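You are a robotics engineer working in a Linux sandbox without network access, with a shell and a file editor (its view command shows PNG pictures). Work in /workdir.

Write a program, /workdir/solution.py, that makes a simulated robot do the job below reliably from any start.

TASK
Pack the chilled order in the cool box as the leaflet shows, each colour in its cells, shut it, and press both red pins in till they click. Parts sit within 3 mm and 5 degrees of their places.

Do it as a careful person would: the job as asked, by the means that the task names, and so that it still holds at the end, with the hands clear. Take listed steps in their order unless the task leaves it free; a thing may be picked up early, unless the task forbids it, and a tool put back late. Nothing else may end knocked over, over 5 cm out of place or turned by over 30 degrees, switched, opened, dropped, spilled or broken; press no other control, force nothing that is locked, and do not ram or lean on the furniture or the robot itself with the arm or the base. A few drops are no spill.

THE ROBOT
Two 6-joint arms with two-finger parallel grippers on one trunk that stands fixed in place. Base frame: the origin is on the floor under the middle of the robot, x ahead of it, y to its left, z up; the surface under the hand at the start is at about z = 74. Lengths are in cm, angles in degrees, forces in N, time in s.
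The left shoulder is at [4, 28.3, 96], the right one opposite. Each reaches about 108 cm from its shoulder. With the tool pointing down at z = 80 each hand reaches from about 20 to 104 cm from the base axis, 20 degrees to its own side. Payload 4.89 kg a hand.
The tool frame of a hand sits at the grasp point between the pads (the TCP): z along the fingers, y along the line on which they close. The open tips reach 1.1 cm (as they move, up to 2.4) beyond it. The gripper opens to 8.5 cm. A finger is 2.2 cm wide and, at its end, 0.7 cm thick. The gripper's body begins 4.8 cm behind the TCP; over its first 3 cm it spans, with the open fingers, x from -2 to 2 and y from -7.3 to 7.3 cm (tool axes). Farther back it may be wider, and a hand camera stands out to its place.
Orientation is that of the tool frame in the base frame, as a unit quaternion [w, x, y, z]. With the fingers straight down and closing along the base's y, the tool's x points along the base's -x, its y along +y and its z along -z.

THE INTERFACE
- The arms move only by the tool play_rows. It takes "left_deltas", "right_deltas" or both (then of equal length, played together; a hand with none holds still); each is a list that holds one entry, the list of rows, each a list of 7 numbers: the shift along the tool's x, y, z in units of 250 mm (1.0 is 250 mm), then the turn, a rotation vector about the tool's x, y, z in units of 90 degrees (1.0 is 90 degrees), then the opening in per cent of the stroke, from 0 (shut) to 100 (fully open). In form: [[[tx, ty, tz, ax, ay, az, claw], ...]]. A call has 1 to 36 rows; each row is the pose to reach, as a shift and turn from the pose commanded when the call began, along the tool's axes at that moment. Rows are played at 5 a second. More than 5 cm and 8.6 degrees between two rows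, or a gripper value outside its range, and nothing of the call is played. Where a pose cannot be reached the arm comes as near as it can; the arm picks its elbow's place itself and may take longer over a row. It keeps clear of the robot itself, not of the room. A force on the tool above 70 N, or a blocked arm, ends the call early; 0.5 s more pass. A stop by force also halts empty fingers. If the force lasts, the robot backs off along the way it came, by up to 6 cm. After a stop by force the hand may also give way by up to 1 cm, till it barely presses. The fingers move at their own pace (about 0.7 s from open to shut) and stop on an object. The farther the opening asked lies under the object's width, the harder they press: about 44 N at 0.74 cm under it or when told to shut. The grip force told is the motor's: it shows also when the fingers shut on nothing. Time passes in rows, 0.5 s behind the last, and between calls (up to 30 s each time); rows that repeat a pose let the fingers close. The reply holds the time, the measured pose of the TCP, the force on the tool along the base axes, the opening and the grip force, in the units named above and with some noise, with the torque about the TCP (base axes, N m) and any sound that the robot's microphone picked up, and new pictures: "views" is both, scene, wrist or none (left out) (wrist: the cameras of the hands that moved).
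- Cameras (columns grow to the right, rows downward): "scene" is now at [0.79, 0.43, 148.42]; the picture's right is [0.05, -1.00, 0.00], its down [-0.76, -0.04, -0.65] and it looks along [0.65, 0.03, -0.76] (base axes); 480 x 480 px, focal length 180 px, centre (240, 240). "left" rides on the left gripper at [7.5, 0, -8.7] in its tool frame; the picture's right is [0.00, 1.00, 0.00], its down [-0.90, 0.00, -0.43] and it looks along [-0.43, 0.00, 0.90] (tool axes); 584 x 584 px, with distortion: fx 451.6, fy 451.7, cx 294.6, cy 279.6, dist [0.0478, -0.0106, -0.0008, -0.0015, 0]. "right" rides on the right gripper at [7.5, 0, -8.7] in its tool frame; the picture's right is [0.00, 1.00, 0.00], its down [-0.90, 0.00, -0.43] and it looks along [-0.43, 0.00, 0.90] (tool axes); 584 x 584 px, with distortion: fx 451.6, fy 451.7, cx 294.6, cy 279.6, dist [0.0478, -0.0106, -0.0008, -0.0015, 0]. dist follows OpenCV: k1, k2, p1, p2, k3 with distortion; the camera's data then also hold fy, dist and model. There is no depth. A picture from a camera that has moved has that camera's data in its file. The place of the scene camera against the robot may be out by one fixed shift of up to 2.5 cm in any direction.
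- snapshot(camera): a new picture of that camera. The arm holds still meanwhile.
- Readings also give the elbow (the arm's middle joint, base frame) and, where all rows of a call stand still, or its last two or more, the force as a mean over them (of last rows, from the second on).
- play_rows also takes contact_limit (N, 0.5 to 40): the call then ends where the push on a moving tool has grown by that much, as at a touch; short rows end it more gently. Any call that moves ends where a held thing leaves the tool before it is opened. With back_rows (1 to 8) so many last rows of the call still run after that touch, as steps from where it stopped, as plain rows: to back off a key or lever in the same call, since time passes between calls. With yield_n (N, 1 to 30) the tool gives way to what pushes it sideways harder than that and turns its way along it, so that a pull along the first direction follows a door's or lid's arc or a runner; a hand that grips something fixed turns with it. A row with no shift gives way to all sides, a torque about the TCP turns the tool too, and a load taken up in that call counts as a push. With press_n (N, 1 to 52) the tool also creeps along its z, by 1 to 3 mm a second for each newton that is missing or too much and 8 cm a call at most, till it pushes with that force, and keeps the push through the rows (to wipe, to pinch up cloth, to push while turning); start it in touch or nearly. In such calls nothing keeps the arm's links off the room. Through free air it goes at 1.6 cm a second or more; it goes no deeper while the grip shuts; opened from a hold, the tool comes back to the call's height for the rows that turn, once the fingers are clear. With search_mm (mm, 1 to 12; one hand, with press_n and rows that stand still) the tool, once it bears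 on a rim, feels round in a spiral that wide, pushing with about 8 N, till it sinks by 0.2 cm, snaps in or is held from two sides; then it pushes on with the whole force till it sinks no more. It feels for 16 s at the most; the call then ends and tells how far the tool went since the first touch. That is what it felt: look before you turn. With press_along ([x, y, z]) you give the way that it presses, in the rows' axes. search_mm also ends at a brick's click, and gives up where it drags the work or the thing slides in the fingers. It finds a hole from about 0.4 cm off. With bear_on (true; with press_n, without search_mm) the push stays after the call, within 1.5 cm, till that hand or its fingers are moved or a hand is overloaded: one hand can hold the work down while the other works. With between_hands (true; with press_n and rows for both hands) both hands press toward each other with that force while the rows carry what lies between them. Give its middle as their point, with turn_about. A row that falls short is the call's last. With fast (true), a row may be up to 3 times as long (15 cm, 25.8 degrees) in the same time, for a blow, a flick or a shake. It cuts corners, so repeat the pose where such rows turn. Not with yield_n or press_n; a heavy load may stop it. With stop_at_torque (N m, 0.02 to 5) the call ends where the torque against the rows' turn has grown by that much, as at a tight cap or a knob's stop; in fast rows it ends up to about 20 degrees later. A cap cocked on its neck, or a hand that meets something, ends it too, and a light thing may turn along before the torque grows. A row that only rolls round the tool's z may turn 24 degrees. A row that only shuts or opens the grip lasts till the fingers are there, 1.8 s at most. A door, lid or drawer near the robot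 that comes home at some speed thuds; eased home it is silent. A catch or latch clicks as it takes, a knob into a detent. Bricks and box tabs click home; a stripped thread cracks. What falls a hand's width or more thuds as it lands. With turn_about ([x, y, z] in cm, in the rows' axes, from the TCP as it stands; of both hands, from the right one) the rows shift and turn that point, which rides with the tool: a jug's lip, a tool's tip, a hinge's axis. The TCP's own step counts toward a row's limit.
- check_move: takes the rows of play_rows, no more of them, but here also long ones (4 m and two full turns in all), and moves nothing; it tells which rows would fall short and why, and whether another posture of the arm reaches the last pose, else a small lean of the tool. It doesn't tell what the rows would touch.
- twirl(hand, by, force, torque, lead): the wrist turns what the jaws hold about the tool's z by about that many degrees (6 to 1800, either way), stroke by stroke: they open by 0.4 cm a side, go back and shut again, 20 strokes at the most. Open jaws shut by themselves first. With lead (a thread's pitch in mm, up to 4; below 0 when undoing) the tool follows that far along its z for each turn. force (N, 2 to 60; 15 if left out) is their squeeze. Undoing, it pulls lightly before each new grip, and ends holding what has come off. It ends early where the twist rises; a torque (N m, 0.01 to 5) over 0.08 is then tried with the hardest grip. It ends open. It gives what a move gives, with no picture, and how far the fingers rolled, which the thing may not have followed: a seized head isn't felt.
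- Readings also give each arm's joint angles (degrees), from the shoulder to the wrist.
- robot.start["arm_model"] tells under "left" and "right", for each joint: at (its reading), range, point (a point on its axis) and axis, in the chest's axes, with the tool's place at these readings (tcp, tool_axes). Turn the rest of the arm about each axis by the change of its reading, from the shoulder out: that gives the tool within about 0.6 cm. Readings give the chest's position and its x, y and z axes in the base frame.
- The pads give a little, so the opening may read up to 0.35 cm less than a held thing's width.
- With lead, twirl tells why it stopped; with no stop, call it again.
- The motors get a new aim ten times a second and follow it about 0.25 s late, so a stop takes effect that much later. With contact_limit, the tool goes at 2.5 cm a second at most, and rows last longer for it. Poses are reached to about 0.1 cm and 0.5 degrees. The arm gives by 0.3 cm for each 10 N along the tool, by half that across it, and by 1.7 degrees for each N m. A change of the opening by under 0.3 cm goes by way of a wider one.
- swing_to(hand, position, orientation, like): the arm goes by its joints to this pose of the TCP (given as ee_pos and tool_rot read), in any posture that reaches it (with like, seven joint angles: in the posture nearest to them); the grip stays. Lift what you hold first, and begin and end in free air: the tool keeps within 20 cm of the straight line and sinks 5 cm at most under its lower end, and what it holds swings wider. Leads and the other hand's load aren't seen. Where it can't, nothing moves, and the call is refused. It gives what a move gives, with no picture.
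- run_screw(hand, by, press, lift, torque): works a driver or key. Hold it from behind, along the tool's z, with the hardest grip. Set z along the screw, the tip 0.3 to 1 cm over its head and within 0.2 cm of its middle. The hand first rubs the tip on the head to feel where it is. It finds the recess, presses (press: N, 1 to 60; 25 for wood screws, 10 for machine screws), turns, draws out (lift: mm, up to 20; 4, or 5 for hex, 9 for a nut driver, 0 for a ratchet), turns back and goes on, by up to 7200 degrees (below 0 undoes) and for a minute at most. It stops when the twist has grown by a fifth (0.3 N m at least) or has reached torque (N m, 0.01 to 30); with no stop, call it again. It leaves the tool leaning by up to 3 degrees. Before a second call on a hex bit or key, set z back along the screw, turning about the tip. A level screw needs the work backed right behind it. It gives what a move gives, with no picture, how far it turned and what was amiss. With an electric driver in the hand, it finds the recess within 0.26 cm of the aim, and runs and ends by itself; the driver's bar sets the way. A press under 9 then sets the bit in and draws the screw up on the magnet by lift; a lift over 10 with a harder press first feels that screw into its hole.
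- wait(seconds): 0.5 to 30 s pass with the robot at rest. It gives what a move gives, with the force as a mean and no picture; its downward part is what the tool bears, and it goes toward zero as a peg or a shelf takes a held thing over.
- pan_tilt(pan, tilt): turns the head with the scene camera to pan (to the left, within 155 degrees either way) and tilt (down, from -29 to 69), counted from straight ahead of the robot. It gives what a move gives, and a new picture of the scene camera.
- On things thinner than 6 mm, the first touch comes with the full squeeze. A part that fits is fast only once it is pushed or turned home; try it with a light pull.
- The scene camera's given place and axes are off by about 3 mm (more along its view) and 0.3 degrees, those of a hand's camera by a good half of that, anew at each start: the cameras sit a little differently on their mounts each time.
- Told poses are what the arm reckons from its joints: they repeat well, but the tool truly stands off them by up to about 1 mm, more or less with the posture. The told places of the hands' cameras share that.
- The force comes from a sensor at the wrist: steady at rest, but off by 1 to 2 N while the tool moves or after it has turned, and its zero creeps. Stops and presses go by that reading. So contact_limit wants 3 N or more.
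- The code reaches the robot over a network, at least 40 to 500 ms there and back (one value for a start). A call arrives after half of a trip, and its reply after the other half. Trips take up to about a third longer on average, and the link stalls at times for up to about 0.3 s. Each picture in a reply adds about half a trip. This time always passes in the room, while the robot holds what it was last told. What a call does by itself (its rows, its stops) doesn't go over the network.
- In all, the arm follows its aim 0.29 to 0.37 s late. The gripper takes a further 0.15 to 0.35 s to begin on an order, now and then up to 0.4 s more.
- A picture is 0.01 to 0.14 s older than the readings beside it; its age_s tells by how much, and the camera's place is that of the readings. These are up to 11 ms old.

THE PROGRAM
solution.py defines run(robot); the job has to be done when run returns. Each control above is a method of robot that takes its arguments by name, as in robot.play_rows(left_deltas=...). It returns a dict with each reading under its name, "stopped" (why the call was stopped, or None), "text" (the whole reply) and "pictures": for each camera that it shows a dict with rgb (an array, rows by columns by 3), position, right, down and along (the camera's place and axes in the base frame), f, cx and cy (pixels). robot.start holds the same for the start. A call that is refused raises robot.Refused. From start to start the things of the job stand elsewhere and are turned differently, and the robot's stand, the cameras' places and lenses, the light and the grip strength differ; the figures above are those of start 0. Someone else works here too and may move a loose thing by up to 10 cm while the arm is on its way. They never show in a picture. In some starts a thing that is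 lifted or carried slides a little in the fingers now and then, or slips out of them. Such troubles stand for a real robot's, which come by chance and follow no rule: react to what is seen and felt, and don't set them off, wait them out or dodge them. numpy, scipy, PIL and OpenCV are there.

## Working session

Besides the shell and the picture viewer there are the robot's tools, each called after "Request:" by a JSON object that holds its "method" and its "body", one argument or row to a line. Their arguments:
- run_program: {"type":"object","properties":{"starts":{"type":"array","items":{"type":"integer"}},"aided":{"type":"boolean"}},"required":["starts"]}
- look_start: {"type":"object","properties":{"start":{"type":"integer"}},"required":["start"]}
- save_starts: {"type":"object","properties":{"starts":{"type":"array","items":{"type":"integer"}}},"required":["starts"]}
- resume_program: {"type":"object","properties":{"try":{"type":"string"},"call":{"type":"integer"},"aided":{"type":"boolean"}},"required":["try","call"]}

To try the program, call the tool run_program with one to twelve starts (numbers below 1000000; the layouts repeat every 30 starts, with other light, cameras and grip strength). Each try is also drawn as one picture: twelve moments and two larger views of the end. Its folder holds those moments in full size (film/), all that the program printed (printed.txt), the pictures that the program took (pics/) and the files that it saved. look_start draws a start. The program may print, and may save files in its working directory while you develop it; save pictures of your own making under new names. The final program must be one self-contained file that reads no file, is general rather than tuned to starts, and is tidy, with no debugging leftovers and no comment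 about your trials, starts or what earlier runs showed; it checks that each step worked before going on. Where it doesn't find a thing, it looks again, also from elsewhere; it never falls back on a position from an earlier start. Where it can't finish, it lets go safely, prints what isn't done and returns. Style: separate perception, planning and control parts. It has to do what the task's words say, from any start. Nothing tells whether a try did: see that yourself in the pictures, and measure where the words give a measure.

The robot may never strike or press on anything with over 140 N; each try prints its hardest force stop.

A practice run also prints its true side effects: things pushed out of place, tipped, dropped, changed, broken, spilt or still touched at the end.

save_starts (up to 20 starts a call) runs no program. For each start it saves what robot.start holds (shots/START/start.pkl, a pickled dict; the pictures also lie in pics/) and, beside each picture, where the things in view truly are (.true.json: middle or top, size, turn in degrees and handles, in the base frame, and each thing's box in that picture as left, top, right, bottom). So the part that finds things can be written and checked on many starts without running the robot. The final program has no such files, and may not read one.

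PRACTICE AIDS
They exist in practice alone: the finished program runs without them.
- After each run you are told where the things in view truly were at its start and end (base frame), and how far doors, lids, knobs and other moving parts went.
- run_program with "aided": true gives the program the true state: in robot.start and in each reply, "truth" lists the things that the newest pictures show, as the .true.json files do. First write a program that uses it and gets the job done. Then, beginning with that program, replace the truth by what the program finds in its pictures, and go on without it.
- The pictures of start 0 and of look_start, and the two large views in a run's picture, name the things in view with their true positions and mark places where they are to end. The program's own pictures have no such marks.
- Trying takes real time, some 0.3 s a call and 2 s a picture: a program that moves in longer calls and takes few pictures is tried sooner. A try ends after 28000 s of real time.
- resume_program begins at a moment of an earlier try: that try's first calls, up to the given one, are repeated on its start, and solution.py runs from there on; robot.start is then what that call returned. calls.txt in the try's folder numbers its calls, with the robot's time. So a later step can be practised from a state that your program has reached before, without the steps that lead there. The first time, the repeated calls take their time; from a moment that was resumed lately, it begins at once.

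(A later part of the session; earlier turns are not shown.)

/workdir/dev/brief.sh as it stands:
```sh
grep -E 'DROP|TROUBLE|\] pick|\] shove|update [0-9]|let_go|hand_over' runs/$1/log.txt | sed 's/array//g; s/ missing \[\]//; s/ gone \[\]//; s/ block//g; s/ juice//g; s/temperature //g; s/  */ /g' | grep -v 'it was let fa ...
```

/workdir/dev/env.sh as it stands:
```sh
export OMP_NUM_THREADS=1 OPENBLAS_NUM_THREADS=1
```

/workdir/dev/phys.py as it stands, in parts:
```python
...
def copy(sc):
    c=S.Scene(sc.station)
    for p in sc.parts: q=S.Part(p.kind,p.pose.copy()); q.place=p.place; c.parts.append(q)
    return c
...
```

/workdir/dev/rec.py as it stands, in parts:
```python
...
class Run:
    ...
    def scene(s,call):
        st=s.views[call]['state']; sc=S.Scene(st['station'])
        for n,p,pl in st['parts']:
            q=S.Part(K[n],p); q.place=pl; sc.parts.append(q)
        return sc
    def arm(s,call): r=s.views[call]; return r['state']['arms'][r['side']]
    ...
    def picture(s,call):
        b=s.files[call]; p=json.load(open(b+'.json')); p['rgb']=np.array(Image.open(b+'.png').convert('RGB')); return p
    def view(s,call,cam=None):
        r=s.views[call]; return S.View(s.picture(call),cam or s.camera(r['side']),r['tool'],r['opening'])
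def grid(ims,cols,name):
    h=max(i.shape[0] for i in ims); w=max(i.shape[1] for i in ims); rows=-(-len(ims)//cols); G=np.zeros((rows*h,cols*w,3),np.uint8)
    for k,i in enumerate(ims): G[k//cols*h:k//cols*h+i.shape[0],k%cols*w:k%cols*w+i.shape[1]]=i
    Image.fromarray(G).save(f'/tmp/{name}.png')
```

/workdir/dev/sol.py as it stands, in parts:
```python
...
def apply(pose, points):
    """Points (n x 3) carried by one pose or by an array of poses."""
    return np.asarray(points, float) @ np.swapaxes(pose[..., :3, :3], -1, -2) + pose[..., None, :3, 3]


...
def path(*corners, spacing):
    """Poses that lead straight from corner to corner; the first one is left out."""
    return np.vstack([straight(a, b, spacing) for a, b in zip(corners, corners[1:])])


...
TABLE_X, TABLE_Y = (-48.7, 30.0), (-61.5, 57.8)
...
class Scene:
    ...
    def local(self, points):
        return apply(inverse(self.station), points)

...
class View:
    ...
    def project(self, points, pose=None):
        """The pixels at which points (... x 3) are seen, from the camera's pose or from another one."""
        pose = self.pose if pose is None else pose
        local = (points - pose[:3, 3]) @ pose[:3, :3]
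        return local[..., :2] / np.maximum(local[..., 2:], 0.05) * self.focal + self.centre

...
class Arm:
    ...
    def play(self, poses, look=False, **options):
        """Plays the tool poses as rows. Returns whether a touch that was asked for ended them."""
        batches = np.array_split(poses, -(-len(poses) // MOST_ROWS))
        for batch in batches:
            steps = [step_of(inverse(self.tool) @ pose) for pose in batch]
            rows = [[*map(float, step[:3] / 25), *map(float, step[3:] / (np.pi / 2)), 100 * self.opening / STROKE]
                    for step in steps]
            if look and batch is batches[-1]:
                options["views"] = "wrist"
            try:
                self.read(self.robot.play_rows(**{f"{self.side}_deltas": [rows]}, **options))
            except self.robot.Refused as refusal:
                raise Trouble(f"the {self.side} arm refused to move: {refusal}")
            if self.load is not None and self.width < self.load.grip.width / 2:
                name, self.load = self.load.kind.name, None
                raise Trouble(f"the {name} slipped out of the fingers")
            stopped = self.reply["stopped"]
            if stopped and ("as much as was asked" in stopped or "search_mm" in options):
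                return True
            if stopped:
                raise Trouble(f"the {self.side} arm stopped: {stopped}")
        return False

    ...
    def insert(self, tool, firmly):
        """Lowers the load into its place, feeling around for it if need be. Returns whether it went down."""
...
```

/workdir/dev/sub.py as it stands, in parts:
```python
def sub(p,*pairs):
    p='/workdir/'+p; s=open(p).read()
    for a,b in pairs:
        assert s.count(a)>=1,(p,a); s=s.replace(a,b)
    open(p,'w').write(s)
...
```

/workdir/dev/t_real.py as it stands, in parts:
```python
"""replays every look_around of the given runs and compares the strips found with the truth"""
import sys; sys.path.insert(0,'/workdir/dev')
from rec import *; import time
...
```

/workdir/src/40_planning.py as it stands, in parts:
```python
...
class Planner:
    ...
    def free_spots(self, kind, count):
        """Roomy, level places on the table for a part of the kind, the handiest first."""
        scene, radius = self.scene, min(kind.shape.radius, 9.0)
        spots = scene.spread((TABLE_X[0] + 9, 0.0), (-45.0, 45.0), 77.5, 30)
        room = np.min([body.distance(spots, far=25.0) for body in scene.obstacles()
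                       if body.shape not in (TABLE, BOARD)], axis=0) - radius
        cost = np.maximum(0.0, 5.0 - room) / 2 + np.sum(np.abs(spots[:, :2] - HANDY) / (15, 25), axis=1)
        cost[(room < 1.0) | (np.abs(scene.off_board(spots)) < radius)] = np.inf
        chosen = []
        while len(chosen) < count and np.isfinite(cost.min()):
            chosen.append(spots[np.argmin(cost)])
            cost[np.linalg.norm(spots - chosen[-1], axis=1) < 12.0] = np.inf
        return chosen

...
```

View /workdir/runs/019_start22/film.png

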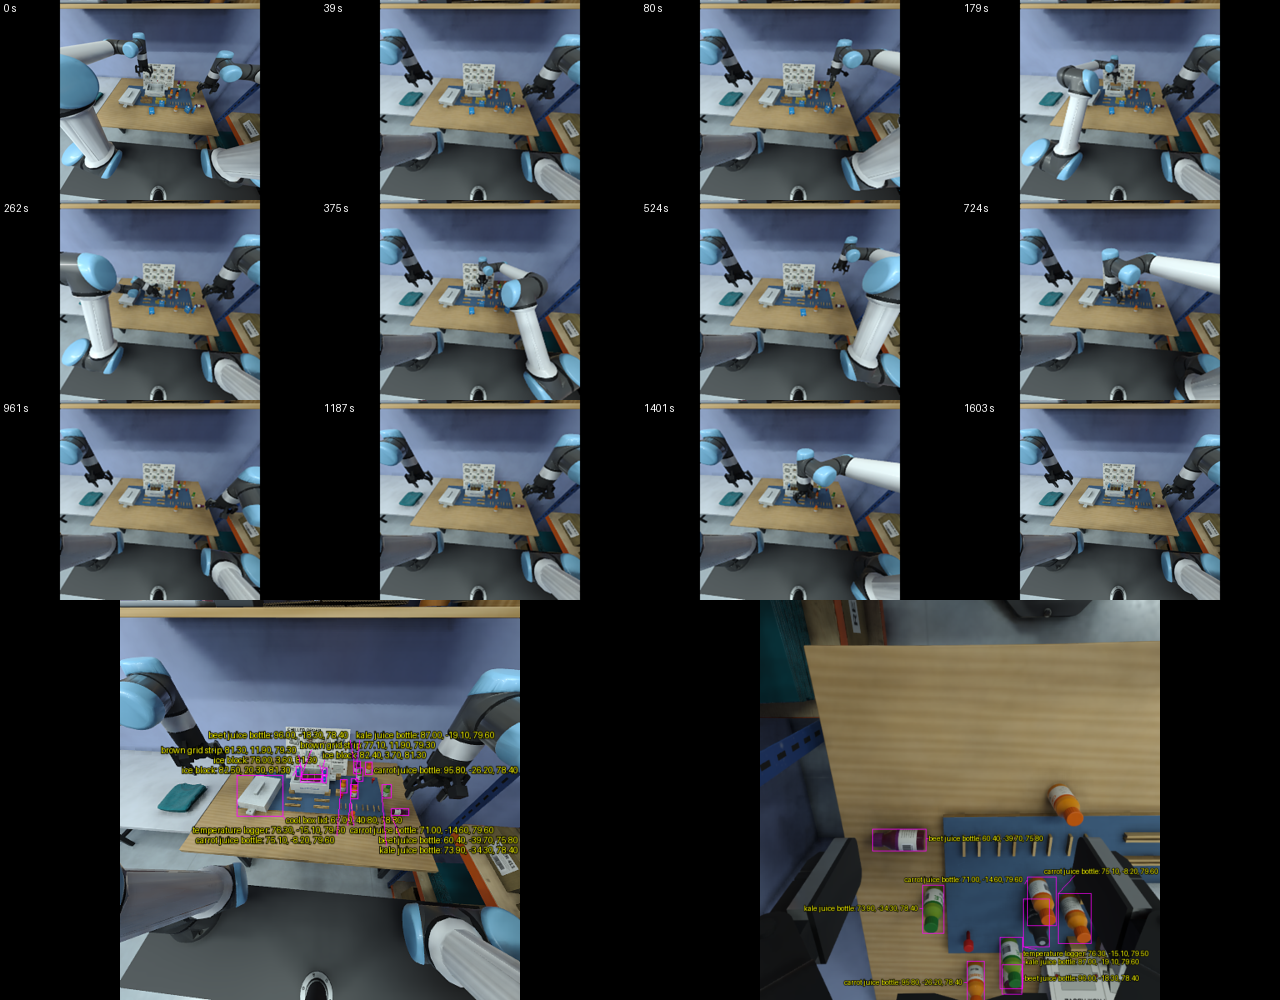

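```bash
cd /workdir && . dev/env.sh && for r in runs/015_* runs/019_*; do grep -h -E 'left the tool|slipped' $r/log.txt | grep -v "^\[[0-9 ]*\] {" | sed -E 's/F \[[^]]*\] M \[[^]]*\]//; s/stopped in (row [0-9]+).*measured one/\1/; s/ out of the fingers//' | paste - - | sed "s|^|$(basename $r) |" | sed 's/  */ /g' | cut -c1-170; done
cat > /tmp/c.py <<'E'
import sys; sys.path.insert(0,'/workdir/dev')
from rec import *
import glob
ims=[]
for d in sorted(glob.glob('/workdir/runs/'+sys.argv[1]+'_start*')):
    R=Run(d.split('/')[-1])
    cs=[c for c,r in R.views.items() if 'hover' in r['by'] and R.arm(c)['load'] and R.arm(c)['load'][0]=='lid']
    if not cs: print(d,'no lid'); continue
    c=max(k for k,r in R.views.items() if k<cs[-1] and 'place' in r['by'] and 'hover' not in r['by'])
    v=R.view(c); st=R.scene(c).station
    px=v.project(S.apply(st,[(0,0,82)]))[0]
    im=R.picture(c)['rgb']; x=int(np.clip(px[0]-210,0,584-420)); y=int(np.clip(px[1]-210,0,584-420))
    im=im[y:y+420,x:x+420].copy(); import cv2; cv2.putText(im,d.split('/')[-1],(5,20),0,0.6,(255,0,255),2); ims.append(im)
grid(ims,4,'x')
E
python3 /tmp/c.py 019
```

```text
015_start18 [130 412] . l 20 {} [45.3 26.96 93.45] w 0.0 16.1 row 20 heard: thud	[130 412] TROUBLE place the ice block slipped
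015_start18 [241 769] . r 14 {} [79.27 -6.42 96.27] w 0.0 15.9 row 8 heard: thud	[241 769] TROUBLE place the carrot juice slipped
015_start19 [29 109] . r 11 {} [60.38 15.51 91.68] w 0.0 17.2 row 11	[29 109] TROUBLE pick the brown strip slipped
015_start3 [107 400] . r 17 {} [80.44 -5.81 95.93] w 0.0 22.0 row 13 heard: thud	[107 400] TROUBLE place the ice block slipped
015_start7 [46 147] . r 7 {} [70.5 12.68 92.64] w 0.0 31.1 row 7 heard: thud	[46 147] TROUBLE place the brown strip slipped
019_start21 [94 328] . l 11 {} [51.64 -8.49 92.36] w 0.0 35.3 row 9	[94 328] TROUBLE pick the ice block slipped
019_start21 [229 827] . r 11 {} [ 75.46 -22.22 90.62] w 0.0 35.9 row 8	[229 827] TROUBLE pick the beet juice slipped
019_start22 [118 401] . l 11 {} [57.07 2.51 92.46] w 0.0 27.6 row 10	[118 401] TROUBLE pick the ice block slipped
019_start22 [142 484] . l 18 {} [48.54 24.1 97.58] w 0.0 24.6 row 15 heard: thud, thud	[142 484] TROUBLE place the ice block slipped
019_start23 [45 172] TROUBLE pick the brown strip slipped	[72 257] . l 11 {} [55.28 -1.02 86.25] w 0.0 32.4 row 7
019_start23 [72 257] TROUBLE pick the yellow strip slipped	
019_start26 [78 264] . l 11 {} [55.28 -5.86 90.29] w 0.0 31.2 row 11	[78 264] TROUBLE pick the yellow strip slipped
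019_start26 [89 302] . l 11 {} [55.43 -5.96 88.28] w 0.0 27.0 row 9	[89 302] TROUBLE pick the yellow strip slipped
019_start26 [183 634] TROUBLE pick the ice block slipped	[204 719] . r 12 {} [ 37.67 -18. 88.5 ] w 0.0 28.6 row 7
019_start26 [204 719] TROUBLE pick the ice block slipped	[216 759] . r 27 {} [ 47.52 -12.85 96.14] w 0.0 30.7 row 9 heard: thud
019_start26 [216 759] TROUBLE place the ice block slipped	[284 1008] . r 18 {'contact_limit': 20.0} [ 52.12 -50.45 81.99] w 0.0 30.6 row 10
019_start26 [284 1008] TROUBLE pick the kale juice slipped	[379 1377] . r 12 {} [ 58.71 -17.02 99.29] w 0.0 30.2 row 8 heard: thud
019_start26 [379 1377] TROUBLE place the carrot juice slipped	
019_start27 [176 633] . l 11 {} [78.71 -2.74 98.13] w 0.0 17.5 row 8 heard: thud	[176 633] TROUBLE place the kale juice slipped
019_start27 [283 1025] . r 18 {'contact_limit': 20.0} [50.11 -0.14 83.11] w 0.0 16.0 row 12	[283 1025] TROUBLE pick the carrot juice slipped
019_start27 [313 1154] . r 30 {} [ 51.38 -28.42 91.59] w 0.0 17.5 row 21 heard: thud	[313 1154] TROUBLE place the carrot juice slipped
/workdir/runs/019_start22 no lid
```

View /tmp/x.png

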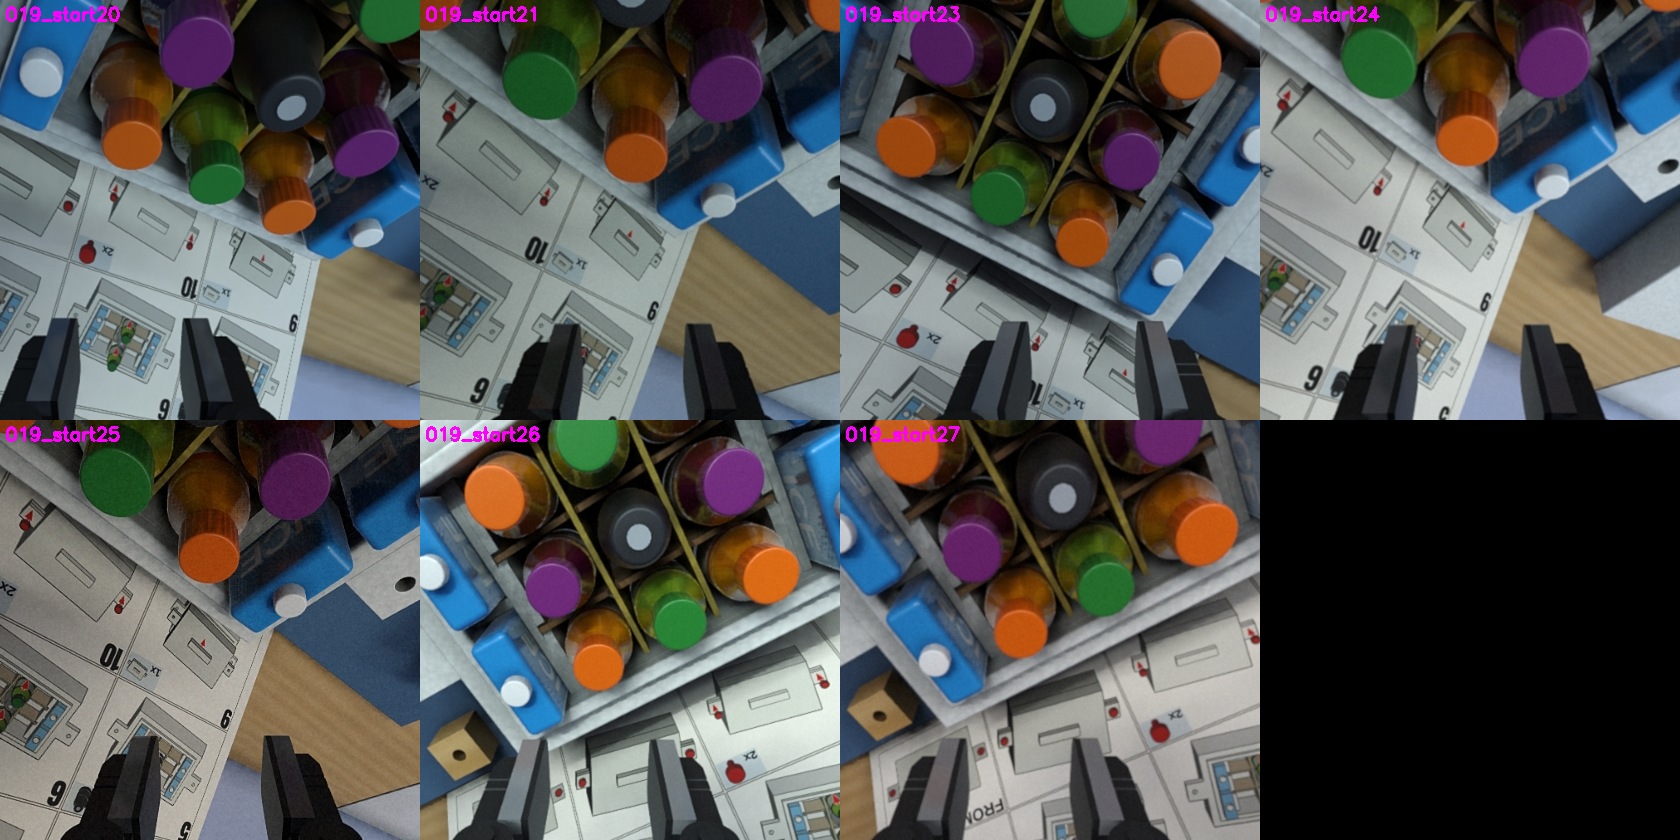

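```bash
cd /workdir && for n in 21 23 26 27; do echo "== $n"; sh dev/brief.sh 019_start$n | grep -E -A3 'TROUBLE' | grep -v '^--' | cut -c1-140; done
```

```text
== 21
[94 328] TROUBLE pick the ice slipped out of the fingers
[99 342] update 5 views 1.0s new [('ice', ([-17.43, -20.53, 79.71]), 0)]
[99 342] pick ice left at[-17.43 -20.53 79.71] tilt0 grip0 slant0/0 -> 0 [ 3.23 8.3 76.8 ]
[110 378] pick ice right at[-21.05 -29.87 79.72] tilt0 grip0 slant0/0 -> 2 [ 3.23 -8.3 76.8 ]
[229 827] TROUBLE pick the beet slipped out of the fingers
[234 842] update 5 views 0.6s new [('beet', ([ 6.36, -34.18, 79.64]), 0)]
[234 842] pick beet right at[ 6.36 -34.18 79.64] tilt0 grip0 slant0/0 -> 1 [ 0. -4.2 76.8]
[245 876] pick beet right at[ 3.33 -51.81 75.77] tilt90 grip1 slant15/15 -> None [-30.12 -36.99 75.79]
== 23
[45 172] TROUBLE pick the brown strip slipped out of the fingers
[50 187] update 5 views 0.6s new [('brown strip', ([-13.98, 8.46, 77.64]), 0)]
[50 187] pick brown strip right at[-13.98 8.46 77.64] tilt0 grip0 slant0/0 -> 0 [ 2.1 0. 76.8]
[66 238] pick yellow strip left at[-19. -8.02 77.74] tilt0 grip0 slant0/0 -> 0 [-0. 2.1 76.8]
[72 257] TROUBLE pick the yellow strip slipped out of the fingers
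[78 278] update 5 views 0.7s new [('yellow strip', ([-18.93, -7.92, 77.71]), 0)]
[78 278] pick yellow strip left at[-18.93 -7.92 77.71] tilt0 grip0 slant0/0 -> 0 [-0. 2.1 76.8]
[94 331] pick yellow strip left at[-13.99 -8.01 77.7 ] tilt0 grip0 slant0/0 -> 1 [ 0. -2.1 76.8]
[257 846] TROUBLE pick the carrot has moved
[262 862] update 5 views 0.4s new []
[262 862] pick carrot left at[-30.97 13.91 78.4 ] tilt0 grip0 slant0/0 -> 0 [ 4.2 4.2 76.8]
[273 896] pick lid left at[-6.76 36.96 78.77] tilt0 grip0 slant0/0 -> 0 [ 0. 0. 82.8]
== 26
[78 264] TROUBLE pick the yellow strip slipped out of the fingers
[84 286] update 5 views 0.7s new [('yellow strip', ([-13.92, -8.15, 77.69]), 0)]
[84 286] pick yellow strip left at[-13.92 -8.15 77.69] tilt0 grip0 slant0/0 -> 1 [-0. -2.1 76.8]
[89 302] TROUBLE pick the yellow strip slipped out of the fingers
[96 325] update 5 views 0.6s new [('yellow strip', ([-13.94, -8.14, 77.71]), 0)]
[96 325] pick yellow strip right at[-13.94 -8.14 77.71] tilt0 grip0 slant7/7 -> 1 [-0. -2.1 76.8]
[113 386] pick ice right at[ 3.48 -29.47 79.71] tilt0 grip0 slant0/0 -> 2 [ 3.23 -8.3 76.8 ]
[183 634] TROUBLE pick the ice slipped out of the fingers
[189 654] update 5 views 0.8s new [('ice', ([-27.98, -6.69, 75.03]), 90)]
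[189 654] pick ice right at[-27.98 -6.69 75.03] tilt90 grip2 slant15/75 -> None [-31.49 -20.17 74. ]
[199 705] pick ice right at[-31.49 -20.17 78.53] tilt0 grip0 slant0/0 -> 1 [-3.23 8.3 76.8 ]
[204 719] TROUBLE pick the ice slipped out of the fingers
[210 740] update 5 views 0.9s new [('ice', ([-31.46, -19.98, 78.47]), 0)]
[210 740] pick ice right at[-31.46 -19.98 78.47] tilt0 grip0 slant22/23 -> 1 [-3.23 8.3 76.8 ]
[216 759] TROUBLE place the ice slipped out of the fingers
[222 779] update 5 views 2.7s new [('ice', ([-23.55, -19.22, 76.28]), 81)]
[222 779] shove ice right at[-23.55 -19.22 76.28] tilt81 slant0 roll-0 SHOVE [-7.87 1.45 0. ]
[234 829] update 5 views 3.0s new [('ice', ([-24.31, -19.04, 75.96]), 83)]
[284 1008] TROUBLE pick the kale slipped out of the fingers
[290 1029] update 5 views 0.6s new [('kale', ([-16.91, -49.36, 75.77]), 90)]
[290 1029] pick kale right at[-16.91 -49.36 75.77] tilt90 grip0 slant15/15 -> None [ -9.88 -32.59 76.99]
[300 1071] pick kale right at[ -5.48 -32.59 76.99] tilt90 grip0 slant60/30 -> 0 [ 4.2 0. 76.8]
[324 1168] TROUBLE pick the right hand has no room
[330 1192] update 5 views 0.4s new []
[330 1192] pick beet right at[ 23.91 -29.63 75.81] tilt91 grip0 slant22/23 -> None [ -9.88 -32.59 76.99]
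[340 1243] pick beet right at[ -5.48 -32.59 76.99] tilt90 grip0 slant60/30 -> 1 [ 0. -4.2 76.8]
[379 1377] TROUBLE place the carrot slipped out of the fingers
[385 1397] update 5 views 0.7s new [('carrot', ([-22. , -30.02, 79.5 ]), 0)]
[385 1397] pick carrot right at[-22. -30.02 79.5 ] tilt0 grip0 slant0/0 -> 3 [-4.2 -4.2 76.8]
[396 1433] pick carrot right at[ 15.72 -25.08 75.76] tilt90 slant15 roll15 SNATCH w3.6+0.0 d1.1 False
== 27
[176 633] TROUBLE place the kale slipped out of the fingers
[181 648] update 5 views 1.1s new [('kale', ([ -9.14, -29.56, 77.03]), 90)]
[181 648] pick kale right at[ 2.92 -19.09 79.58] tilt0 grip0 slant0/0 -> 1 [-4.2 0. 76.8]
[193 691] pick kale right at[ -9.14 -29.56 77.03] tilt90 grip0 slant38/52 -> None [-30.12 10.86 74.01]
[262 933] TROUBLE pick the right hand has no room
[268 950] update 5 views 0.3s new []
[268 950] pick carrot right at[ -9.64 -51.21 75.86] tilt91 grip1 slant7/8 -> None [-30.11 -18.37 75.8 ]
[278 1003] pick carrot right at[-30.12 -13.97 75.8 ] tilt90 grip0 slant60/30 -> 1 [ 4.2 -4.2 76.8]
[283 1025] TROUBLE pick the carrot slipped out of the fingers
[289 1043] update 5 views 0.8s new [('carrot', ([-29.23, -10.94, 75.82]), 90)]
[289 1043] pick carrot right at[-29.23 -10.94 75.82] tilt90 grip0 slant60/30 -> 0 [ 4.2 4.2 76.8]
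[300 1090] pick carrot right at[-24.79 -50.99 75.75] tilt90 grip0 slant22/23 -> None [-30.08 -30.78 75.8 ]
[302 1107] TROUBLE pick the right hand has no room
[307 1123] update 5 views 0.3s new []
[307 1123] pick carrot right at[-24.79 -50.99 75.87] tilt91 grip1 slant22/23 -> None [-30.08 -30.78 75.8 ]
[313 1154] TROUBLE place the carrot slipped out of the fingers
[318 1168] update 5 views 2.7s new [('carrot', ([-22.66, -39.5 , 77.19]), 69)]
[318 1168] shove carrot right at[-22.66 -39.5 77.19] tilt69 slant0 roll0 SHOVE [-8. -0.07 0. ]
[329 1215] update 5 views 0.6s new [('carrot', ([-30.02, -39.46, 75.78]), 90)]
```

```bash
cd /workdir && . dev/env.sh && cat > /tmp/e.py <<'E'
import sys; sys.path.insert(0,'/workdir/dev')
from sub import *
sub('src/40_planning.py',('''        cost[(room < 1.0) |''','''        cost += np.maximum(0.0, TABLE_X[0] + 18.0 - scene.local(spots)[:, 0]) / 3
        cost[(room < 1.0) |'''),
('"""Roomy, level places on the table for a part of the kind, the handiest first."""','"""Roomy, level places for a part of the kind, well away from the table\'s edge; the handiest come first."""'))
E
python3 /tmp/e.py && python3 build.py hook && cd dev && (python3 t_plan.py 0 1 2 3 4 6 7 8 > /tmp/p1.txt 2>&1 & python3 t_plan.py 9 10 11 12 13 14 15 16 > /tmp/p2.txt 2>&1; wait); cut -c1-190 /tmp/p1.txt /tmp/p2.txt
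```

```text
0 [74. 12.] 24 t44 ice _R0:38/52>>up(11.1) ice _R2:0/0>>lie(18.8) ice _L3:30/60>>up(13.3) temp_R1:23/23>>lie(12.8) temp_R0:60/30(7.4) pin_L2:33/30(7.0)
1 [79.  7.] 24 t42 ice _R3:7/8>>lie(18.7) ice _R3:30/60>>up(13.2) temp_R1:30/60>>up(12.5) carr_R1:15/15>>lie(12.4) carr_L0:60/30(7.5) pinR3:23/23(8.0)
2 [69. -3.] 24 t47 yellR0:30/30>>up(10.7) ice _R3:37/52>>up(14.2) ice _R2:0/0>>lie(18.1) ice _R3:37/52>>up(13.3)
3 [84. 12.] 23 t37 ice R2:15/15>>up(9.2) ice _R0:22/23>>lie(14.5) ice _L0:68/23(9.5) kale_R0:37/52>>up(11.3) carrR0:30/30(6.0)
4 [69.  2.] 23 t46 ice _R2:0/0>>lie(18.6) ice _R3:30/60>>up(13.4) beet_R0:15/15>>lie(13.7) beet_R0:60/30(9.2)
6 [79.  7.] 24 t37 ice _R0:45/45>>up(11.2) ice _L3:22/67>>up(13.4) ice _R3:23/23>>lie(19.4) ice _R3:37/52>>up(13.3) pinL2:23/23(7.1)
7 [69. 12.] 24 t47 ice _R3:30/60>>up(13.3) ice _L3:15/75>>up(14.8) carr_R1:15/75>>up(13.8) pin_L3:0/0>>lie(16.3) pin_L2:38/52(9.2)
8 [84. 12.] 25 t50 ice R2:23/23>>up(9.8) ice _L0:37/52>>up(11.1) ice _R3:22/23>>lie(19.7) ice _R3:30/60>>up(13.3) temp_R0:23/23>>lie(12.9) temp_L0:60/30(8.1)
9 [79. 12.] 25 t45 ice _L3:23/67>>up(13.8) ice _R3:23/67>>up(14.0) ice _R3:15/15>>lie(19.2) ice _L3:30/60>>up(13.4) beet_R0:30/30>>lie(13.0) beet_R0:60/30(7.5) pinL0:37/38(7.2)
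10 [74.  7.] 25 t52 ice _R3:23/67>>up(14.0) ice _R3:22/23>>lie(19.3) ice _R3:30/60>>up(13.1) kale_R0:15/15>>lie(12.1) kale_R0:60/30(7.5) beet_R0:15/15>>lie(11.9) beet_R0:60/30(7.5)
11 [69. -3.] 23 t46 ice _R2:0/0>>lie(19.1) ice _R3:23/67>>up(13.3) carr_R0:0/0>>lie(11.2) carr_R0:60/30(7.5)
12 [74.  7.] 24 t42 ice _R2:0/0>>lie(18.7) ice _L3:30/60>>up(13.2) kale_L0:38/52>>up(11.5) carr_L0:30/60>>up(11.5) pin_L2:38/53(9.5)
13 [79. -3.] 22 t33 carr_R0:38/52>>up(11.4) carr_R0:22/23>>lie(12.3) carr_R0:60/30(7.5)
14 [74.  7.] 21 t28 carr_R0:7/8>>lie(11.5) carr_R0:60/30(7.5)
15 [74.  7.] 22 t33 kale_R0:30/60>>up(11.5) carr_R1:23/67>>up(13.1)
16 [69. 12.] 22 t34 kale_L0:30/60>>up(11.7) carr_L1:38/52>>up(11.8)
```

Request:
{"method": "run_program", "body": {
  "starts": [30,31,32,33,34,35,36,37,38,39,40,41]
}}

```text
start 30: the program ran to its end; ended at 1130 s after 331 calls; force stops 0; side effects: none; picture: runs/020_start30/film.png
truly, at the start (base frame, cm): cool box lid middle [55.7, 37.1, 78.8], turned 180.0 degrees; ice block middle [47.8, 5.6, 78.5], turned 44.0 degrees; ice block middle [45.3, -5.6, 76.8], turned -81.0 degrees; ice block middle [91.9, -28.8, 75.0], turned -105.0 degrees; ice block middle [45.8, -14.4, 78.5], turned 177.0 degrees; brown grid strip middle [60.3, 20.5, 77.7], turned -90.0 degrees; yellow grid strip middle [60.3, 4.0, 77.7], turned -90.0 degrees; brown grid strip middle [55.3, 20.5, 77.7], turned -90.0 degrees; yellow grid strip middle [55.3, 4.0, 77.7], turned -90.0 degrees; carrot juice bottle middle [79.6, -12.1, 79.6], turned 158.0 degrees; kale juice bottle middle [72.0, -8.7, 79.6], turned 138.0 degrees; carrot juice bottle middle [52.2, -10.0, 79.6], turned -76.0 degrees; beet juice bottle middle [63.8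, -19.7, 79.6], turned 174.0 degrees; temperature logger middle [55.8, -39.7, 75.7], turned -180.0 degrees; beet juice bottle middle [51.8, -21.3, 79.6], turned 39.0 degrees; carrot juice bottle middle [75.1, -19.7, 79.6], turned -175.0 degrees
truly, at the end (base frame, cm): cool box lid middle [74.4, 12.0, 86.4], turned 90.0 degrees; seal pin middle [74.4, 25.8, 83.5], turned -128.0 degrees; labelled carton middle [23.0, -65.0, 94.5], turned 178.0 degrees
Looking again, as the right hand has no room.
The order is packed, the lid is on and both pins are home.

start 31: the program ran to its end; ended at 1101 s after 324 calls; force stops 0; side effects: none; picture: runs/020_start31/film.png
truly, at the start (base frame, cm): cool box lid middle [73.7, 32.3, 78.8], turned -179.0 degrees; ice block middle [67.4, -16.6, 79.7], turned -16.0 degrees; ice block middle [72.3, -40.0, 78.5], turned -68.0 degrees; ice block middle [92.2, -45.3, 75.0], turned -166.0 degrees; ice block middle [61.8, -32.1, 79.7], turned -90.0 degrees; brown grid strip middle [65.3, 15.5, 77.7], turned -90.0 degrees; yellow grid strip middle [65.3, -1.0, 77.7], turned -90.0 degrees; brown grid strip middle [60.3, 15.5, 77.7], turned -90.0 degrees; yellow grid strip middle [60.3, -1.0, 77.7], turned -90.0 degrees; carrot juice bottle middle [53.5, -8.9, 78.4], turned 106.0 degrees; kale juice bottle middle [79.1, -33.6, 79.6], turned -62.0 degrees; carrot juice bottle middle [71.4, -23.7, 79.6], turned -90.0 degrees; beet juice bottle middle [92.8, -37.1, 78.4], turned 18.0 degrees; temperature logger middle [49.8, -31.5, 75.7], turned -91.0 degrees; beet juice bottle middle [54.2, -21.7, 78.4], turned 93.0 degrees; carrot juice bottle middle [98.0, -28.1, 75.8], turned 92.0 degrees
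truly, at the end (base frame, cm): cool box lid middle [79.4, 7.0, 86.4], turned 90.0 degrees; seal pin middle [79.3, 20.8, 83.5], turned -170.0 degrees; seal pin middle [79.4, -6.8, 83.6], turned 95.0 degrees
The order is packed, the lid is on and both pins are home.

start 32: the program ran to its end; ended at 1094 s after 335 calls; force stops 0; side effects: none; picture: runs/020_start32/film.png
truly, at the start (base frame, cm): cool box lid middle [53.0, 27.3, 78.8], turned -12.0 degrees; ice block middle [37.9, -14.1, 75.0], turned 16.0 degrees; ice block middle [84.1, -29.2, 78.5], turned -80.0 degrees; ice block middle [87.1, -44.9, 75.0], turned -5.0 degrees; ice block middle [49.4, -46.8, 79.7], turned 19.0 degrees; brown grid strip middle [55.3, 5.5, 77.7], turned -90.0 degrees; yellow grid strip middle [55.3, -11.0, 77.7], turned -90.0 degrees; brown grid strip middle [50.3, 5.5, 77.7], turned -90.0 degrees; yellow grid strip middle [50.3, -11.0, 77.7], turned -90.0 degrees; carrot juice bottle middle [46.5, -10.1, 79.6], turned -154.0 degrees; kale juice bottle middle [76.5, -24.6, 79.6], turned -14.0 degrees; carrot juice bottle middle [75.7, -40.8, 79.6], turned -98.0 degrees; beet juice bottle middle [68.7, -43.5, 79.6], turned -109.0 degrees; temperature logger middle [55.2, -39.3, 79.5], turned -17.0 degrees; beet juice bottle middle [41.8, -29.1, 78.4], turned -40.0 degrees; carrot juice bottle middle [75.8, -33.7, 79.6], turned -90.0 degrees
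truly, at the end (base frame, cm): cool box lid middle [69.3, -2.9, 86.4], turned -90.0 degrees; seal pin middle [69.4, -16.7, 83.5], turned 171.0 degrees
Looking again, as the ice block is not where it was.
The order is packed, the lid is on and both pins are home.

start 33: the program ran to its end; ended at 1205 s after 334 calls; force stops 0; side effects: none; picture: runs/020_start33/film.png
truly, at the start (base frame, cm): cool box lid middle [76.3, 41.7, 78.8], turned 179.0 degrees; ice block middle [57.2, -23.0, 78.5], turned 134.0 degrees; ice block middle [85.2, -38.1, 76.8], turned -170.0 degrees; ice block middle [66.0, -37.1, 78.5], turned 53.0 degrees; ice block middle [69.4, -30.2, 79.7], turned 159.0 degrees; brown grid strip middle [70.3, 20.5, 77.7], turned -90.0 degrees; yellow grid strip middle [70.3, 4.0, 77.7], turned -90.0 degrees; brown grid strip middle [65.3, 20.5, 77.7], turned -90.0 degrees; yellow grid strip middle [65.3, 4.0, 77.7], turned -90.0 degrees; carrot juice bottle middle [98.6, -24.2, 78.4], turned -113.0 degrees; kale juice bottle middle [54.1, -8.8, 75.8], turned 90.0 degrees; carrot juice bottle middle [91.5, -17.8, 79.6], turned -159.0 degrees; beet juice bottle middle [72.6, -5.7, 79.6], turned 83.0 degrees; temperature logger middle [78.9, -36.1, 78.3], turned 60.0 degrees; beet juice bottle middle [93.3, -30.7, 79.6], turned 162.0 degrees; carrot juice bottle middle [77.7, -30.5, 79.6], turned 0.0 degrees
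truly, at the end (base frame, cm): cool box lid middle [84.4, 12.0, 86.4], turned 90.0 degrees; seal pin middle [84.3, -1.8, 83.5], turned -29.0 degrees; seal pin middle [84.3, 25.8, 83.5], turned -15.0 degrees; labelled carton middle [33.0, -65.0, 94.5], turned 178.0 degrees
Looking again, as the ice block slipped out of the fingers.
Looking again, as the carrot juice slipped out of the fingers.
The order is packed, the lid is on and both pins are home.

start 34: the program ran to its end; ended at 1059 s after 322 calls; force stops 0; side effects: none; picture: runs/020_start34/film.png
truly, at the start (base frame, cm): cool box lid middle [63.8, 38.9, 78.8], turned -28.0 degrees; ice block middle [66.8, -22.1, 79.7], turned -178.0 degrees; ice block middle [40.8, -20.8, 75.0], turned -40.0 degrees; ice block middle [48.4, -46.1, 78.5], turned 37.0 degrees; ice block middle [75.7, -37.0, 79.7], turned -137.0 degrees; brown grid strip middle [55.3, 10.5, 77.7], turned -90.0 degrees; yellow grid strip middle [55.3, -6.0, 77.7], turned -90.0 degrees; brown grid strip middle [50.3, 10.5, 77.7], turned -90.0 degrees; yellow grid strip middle [50.3, -6.0, 77.7], turned -90.0 degrees; carrot juice bottle middle [63.1, -37.5, 79.6], turned -174.0 degrees; kale juice bottle middle [61.0, -31.3, 79.6], turned 20.0 degrees; carrot juice bottle middle [46.5, -38.3, 79.6], turned -12.0 degrees; beet juice bottle middle [39.4, -30.2, 75.8], turned -88.0 degrees; temperature logger middle [84.1, -30.2, 78.3], turned 168.0 degrees; beet juice bottle middle [58.5, -22.8, 79.6], turned 117.0 degrees; carrot juice bottle middle [83.4, -38.4, 78.4], turned 13.0 degrees
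truly, at the end (base frame, cm): cool box lid middle [69.2, 2.0, 86.4], turned -90.0 degrees; seal pin middle [69.2, -11.7, 83.5], turned -34.0 degrees
Looking again, as the beet juice has moved.
The order is packed, the lid is on and both pins are home.

start 35: the program ran to its end; ended at 977 s after 302 calls; force stops 0; side effects: none; picture: runs/020_start35/film.png
truly, at the start (base frame, cm): cool box lid middle [69.4, 49.2, 78.8], turned 98.0 degrees; ice block middle [78.1, -13.5, 79.7], turned -74.0 degrees; ice block middle [70.0, -12.3, 79.7], turned 81.0 degrees; ice block middle [42.6, -4.1, 76.8], turned 99.0 degrees; ice block middle [43.4, 1.4, 76.8], turned -93.0 degrees; brown grid strip middle [60.3, 20.5, 77.7], turned -90.0 degrees; yellow grid strip middle [60.3, 4.0, 77.7], turned -90.0 degrees; brown grid strip middle [55.3, 20.5, 77.7], turned -90.0 degrees; yellow grid strip middle [55.3, 4.0, 77.7], turned -90.0 degrees; carrot juice bottle middle [53.5, -31.6, 79.6], turned -52.0 degrees; kale juice bottle middle [72.0, -36.1, 78.4], turned 179.0 degrees; carrot juice bottle middle [60.8, -19.9, 79.6], turned -18.0 degrees; beet juice bottle middle [70.3, -23.5, 79.6], turned -96.0 degrees; temperature logger middle [47.7, -13.1, 78.3], turned -180.0 degrees; beet juice bottle middle [83.2, -31.7, 79.6], turned -175.0 degrees; carrot juice bottle middle [84.1, -19.4, 79.6], turned -115.0 degrees
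truly, at the end (base frame, cm): cool box lid middle [74.3, 12.0, 86.4], turned -90.0 degrees; seal pin middle [74.3, 25.8, 83.5], turned 101.0 degrees
The order is packed, the lid is on and both pins are home.

start 36: the program ran to its end; ended at 1329 s after 382 calls; force stops 0; side effects: none; picture: runs/020_start36/film.png
truly, at the start (base frame, cm): cool box lid middle [73.8, 34.5, 78.8], turned 0.0 degrees; ice block middle [47.9, -11.1, 76.8], turned -89.0 degrees; ice block middle [48.8, 14.8, 75.0], turned -171.0 degrees; ice block middle [65.1, -43.4, 75.0], turned 27.0 degrees; ice block middle [78.7, -34.1, 79.7], turned -178.0 degrees; brown grid strip middle [65.3, 15.5, 77.7], turned -90.0 degrees; yellow grid strip middle [65.3, -1.0, 77.7], turned -90.0 degrees; brown grid strip middle [60.3, 15.5, 77.7], turned -90.0 degrees; yellow grid strip middle [60.3, -1.0, 77.7], turned -90.0 degrees; carrot juice bottle middle [52.0, -22.9, 78.4], turned 99.0 degrees; kale juice bottle middle [92.8, -21.8, 78.4], turned 35.0 degrees; carrot juice bottle middle [74.8, -41.6, 78.4], turned 45.0 degrees; beet juice bottle middle [84.8, -34.7, 79.6], turned 20.0 degrees; temperature logger middle [92.2, -30.4, 78.3], turned -67.0 degrees; beet juice bottle middle [51.3, -16.2, 78.4], turned -143.0 degrees; carrot juice bottle middle [72.8, -34.3, 79.6], turned -163.0 degrees
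truly, at the end (base frame, cm): cool box lid middle [79.3, 7.0, 86.4], turned -90.0 degrees; seal pin middle [79.3, -6.7, 83.5], turned 2.0 degrees; seal pin middle [79.4, 20.9, 83.5], turned -57.0 degrees
Looking again, as the ice block is not where it was.
Looking again, as the ice block slipped out of the fingers.
Looking again, as the ice block slipped out of the fingers.
Looking again, as the ice block slipped out of the fingers.
The order is packed, the lid is on and both pins are home.

start 37: the program ran to its end; ended at 1164 s after 341 calls; force stops 0; side effects: none; picture: runs/020_start37/film.png
truly, at the start (base frame, cm): cool box lid middle [59.0, 43.6, 78.8], turned -158.0 degrees; ice block middle [41.0, -1.2, 75.0], turned -180.0 degrees; ice block middle [40.0, 17.3, 75.0], turned 23.0 degrees; ice block middle [41.3, -8.1, 78.5], turned 113.0 degrees; ice block middle [57.0, -5.8, 79.7], turned -89.0 degrees; brown grid strip middle [55.3, 20.5, 77.7], turned -90.0 degrees; yellow grid strip middle [55.3, 4.0, 77.7], turned -90.0 degrees; brown grid strip middle [50.3, 20.5, 77.7], turned -90.0 degrees; yellow grid strip middle [50.3, 4.0, 77.7], turned -90.0 degrees; carrot juice bottle middle [38.9, -21.5, 75.8], turned -87.0 degrees; kale juice bottle middle [82.8, -15.3, 78.4], turned -14.0 degrees; carrot juice bottle middle [73.0, -36.4, 78.4], turned 9.0 degrees; beet juice bottle middle [51.4, -30.7, 79.6], turned -62.0 degrees; temperature logger middle [73.1, -20.4, 79.5], turned 42.0 degrees; beet juice bottle middle [76.9, -14.2, 79.6], turned -83.0 degrees; carrot juice bottle middle [60.9, -34.5, 78.4], turned -15.0 degrees
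truly, at the end (base frame, cm): cool box lid middle [69.3, 12.0, 86.4], turned 90.0 degrees; seal pin middle [69.3, 25.8, 83.5], turned -94.0 degrees
Looking again, as the kale juice slipped out of the fingers.
Looking again, as the pin slipped out of the fingers.
The order is packed, the lid is on and both pins are home.

start 38: the program ran to its end; ended at 1126 s after 337 calls; force stops 0; side effects: none; picture: runs/020_start38/film.png
truly, at the start (base frame, cm): cool box lid middle [71.2, 42.4, 78.8], turned 1.0 degrees; ice block middle [53.9, 15.7, 76.8], turned -95.0 degrees; ice block middle [99.2, -16.3, 78.5], turned 173.0 degrees; ice block middle [91.6, -39.9, 75.0], turned -2.0 degrees; ice block middle [72.0, -30.3, 79.7], turned 101.0 degrees; brown grid strip middle [70.3, 20.5, 77.7], turned -90.0 degrees; yellow grid strip middle [70.3, 4.0, 77.7], turned -90.0 degrees; brown grid strip middle [65.3, 20.5, 77.7], turned -90.0 degrees; yellow grid strip middle [65.3, 4.0, 77.7], turned -90.0 degrees; carrot juice bottle middle [84.0, -7.3, 79.6], turned -173.0 degrees; kale juice bottle middle [97.4, -23.5, 78.4], turned 133.0 degrees; carrot juice bottle middle [61.4, -2.5, 79.6], turned 30.0 degrees; beet juice bottle middle [75.0, -9.0, 79.6], turned -64.0 degrees; temperature logger middle [83.4, -39.0, 75.7], turned 180.0 degrees; beet juice bottle middle [82.7, -14.2, 79.6], turned 108.0 degrees; carrot juice bottle middle [84.9, -23.4, 79.6], turned 107.0 degrees
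truly, at the end (base frame, cm): cool box lid middle [84.4, 12.1, 86.4], turned -90.0 degrees; seal pin middle [84.3, -1.8, 83.5], turned 146.0 degrees; seal pin middle [84.3, 25.8, 83.6], turned -48.0 degrees; labelled carton middle [33.0, -65.0, 94.5], turned 178.0 degrees
The order is packed, the lid is on and both pins are home.

start 39: the program ran to its end; ended at 1511 s after 409 calls; force stops 0; side effects: none; picture: runs/020_start39/film.png
truly, at the start (base frame, cm): cool box lid middle [67.3, 43.7, 78.8], turned 22.0 degrees; ice block middle [50.6, 5.2, 75.0], turned 86.0 degrees; ice block middle [78.5, -38.6, 75.0], turned -157.0 degrees; ice block middle [51.3, -2.2, 78.5], turned -118.0 degrees; ice block middle [47.6, -19.7, 75.0], turned 105.0 degrees; brown grid strip middle [65.3, 20.5, 77.7], turned -90.0 degrees; yellow grid strip middle [65.3, 4.0, 77.7], turned -90.0 degrees; brown grid strip middle [60.3, 20.5, 77.7], turned -90.0 degrees; yellow grid strip middle [60.3, 4.0, 77.7], turned -90.0 degrees; carrot juice bottle middle [85.8, -22.1, 79.6], turned -161.0 degrees; kale juice bottle middle [81.4, -8.5, 79.6], turned 95.0 degrees; carrot juice bottle middle [86.2, -29.5, 79.6], turned -53.0 degrees; beet juice bottle middle [98.2, -18.1, 75.8], turned 89.0 degrees; temperature logger middle [57.7, -20.7, 79.5], turned 95.0 degrees; beet juice bottle middle [66.4, -8.6, 79.6], turned -43.0 degrees; carrot juice bottle middle [93.1, -26.4, 78.4], turned 121.0 degrees
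truly, at the end (base frame, cm): cool box lid middle [79.3, 12.0, 86.4], turned -90.0 degrees; seal pin middle [79.3, -1.8, 83.5], turned 104.0 degrees; seal pin middle [79.3, 25.8, 83.5], turned -104.0 degrees; labelled carton middle [28.0, -65.0, 94.5], turned 178.0 degrees
Looking again, as the ice block slipped out of the fingers.
Looking again, as the ice block slipped out of the fingers.
Looking again, as the ice block slipped out of the fingers.
Looking again, as the ice block is not where it was.
Looking again, as the carrot juice slipped out of the fingers.
The order is packed, the lid is on and both pins are home.

start 40: the program ran to its end; ended at 1102 s after 330 calls; force stops 0; side effects: none; picture: runs/020_start40/film.png
truly, at the start (base frame, cm): cool box lid middle [66.1, 39.2, 78.8], turned -3.0 degrees; ice block middle [48.3, -18.4, 78.5], turned -75.0 degrees; ice block middle [44.6, -14.7, 75.0], turned 171.0 degrees; ice block middle [74.5, -30.4, 79.7], turned 10.0 degrees; ice block middle [55.3, -43.0, 75.0], turned 97.0 degrees; brown grid strip middle [60.3, 15.5, 77.7], turned -90.0 degrees; yellow grid strip middle [60.3, -1.0, 77.7], turned -90.0 degrees; brown grid strip middle [55.3, 15.5, 77.7], turned -90.0 degrees; yellow grid strip middle [55.3, -1.0, 77.7], turned -90.0 degrees; carrot juice bottle middle [79.8, -40.1, 78.4], turned -87.0 degrees; kale juice bottle middle [71.9, -15.6, 79.6], turned 159.0 degrees; carrot juice bottle middle [61.0, -17.5, 79.6], turned 34.0 degrees; beet juice bottle middle [93.2, -23.7, 75.8], turned -86.0 degrees; temperature logger middle [74.7, -23.0, 79.5], turned 107.0 degrees; beet juice bottle middle [81.2, -14.2, 79.6], turned -24.0 degrees; carrot juice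 bottle middle [84.7, -30.3, 79.6], turned 178.0 degrees
truly, at the end (base frame, cm): cool box lid middle [74.3, 7.0, 86.4], turned -90.0 degrees; seal pin middle [74.3, 20.8, 83.5], turned 69.0 degrees; seal pin middle [74.3, -6.8, 83.5], turned 66.0 degrees
The order is packed, the lid is on and both pins are home.

start 41: the program ran to its end; ended at 1069 s after 309 calls; force stops 0; side effects: none; picture: runs/020_start41/film.png
truly, at the start (base frame, cm): cool box lid middle [63.9, 30.3, 78.8], turned -100.0 degrees; ice block middle [57.7, -36.3, 79.7], turned 2.0 degrees; ice block middle [40.6, -43.6, 75.0], turned 99.0 degrees; ice block middle [52.4, -49.7, 78.5], turned -83.0 degrees; ice block middle [43.1, -11.5, 78.5], turned 108.0 degrees; brown grid strip middle [55.3, 5.5, 77.7], turned -90.0 degrees; yellow grid strip middle [55.3, -11.0, 77.7], turned -90.0 degrees; brown grid strip middle [50.3, 5.5, 77.7], turned -90.0 degrees; yellow grid strip middle [50.3, -11.0, 77.7], turned -90.0 degrees; carrot juice bottle middle [67.8, -38.5, 79.6], turned 2.0 degrees; kale juice bottle middle [71.5, -24.5, 79.6], turned 63.0 degrees; carrot juice bottle middle [62.7, -31.1, 79.6], turned -104.0 degrees; beet juice bottle middle [75.8, -36.4, 79.6], turned -74.0 degrees; temperature logger middle [42.2, -22.8, 78.3], turned 167.0 degrees; beet juice bottle middle [63.9, -52.0, 78.4], turned -116.0 degrees; carrot juice bottle middle [78.5, -48.9, 78.4], turned 47.0 degrees
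truly, at the end (base frame, cm): cool box lid middle [69.3, -2.9, 86.4], turned 90.0 degrees; seal pin middle [69.3, -16.7, 83.5], turned -114.0 degrees
The order is packed, the lid is on and both pins are home.
```

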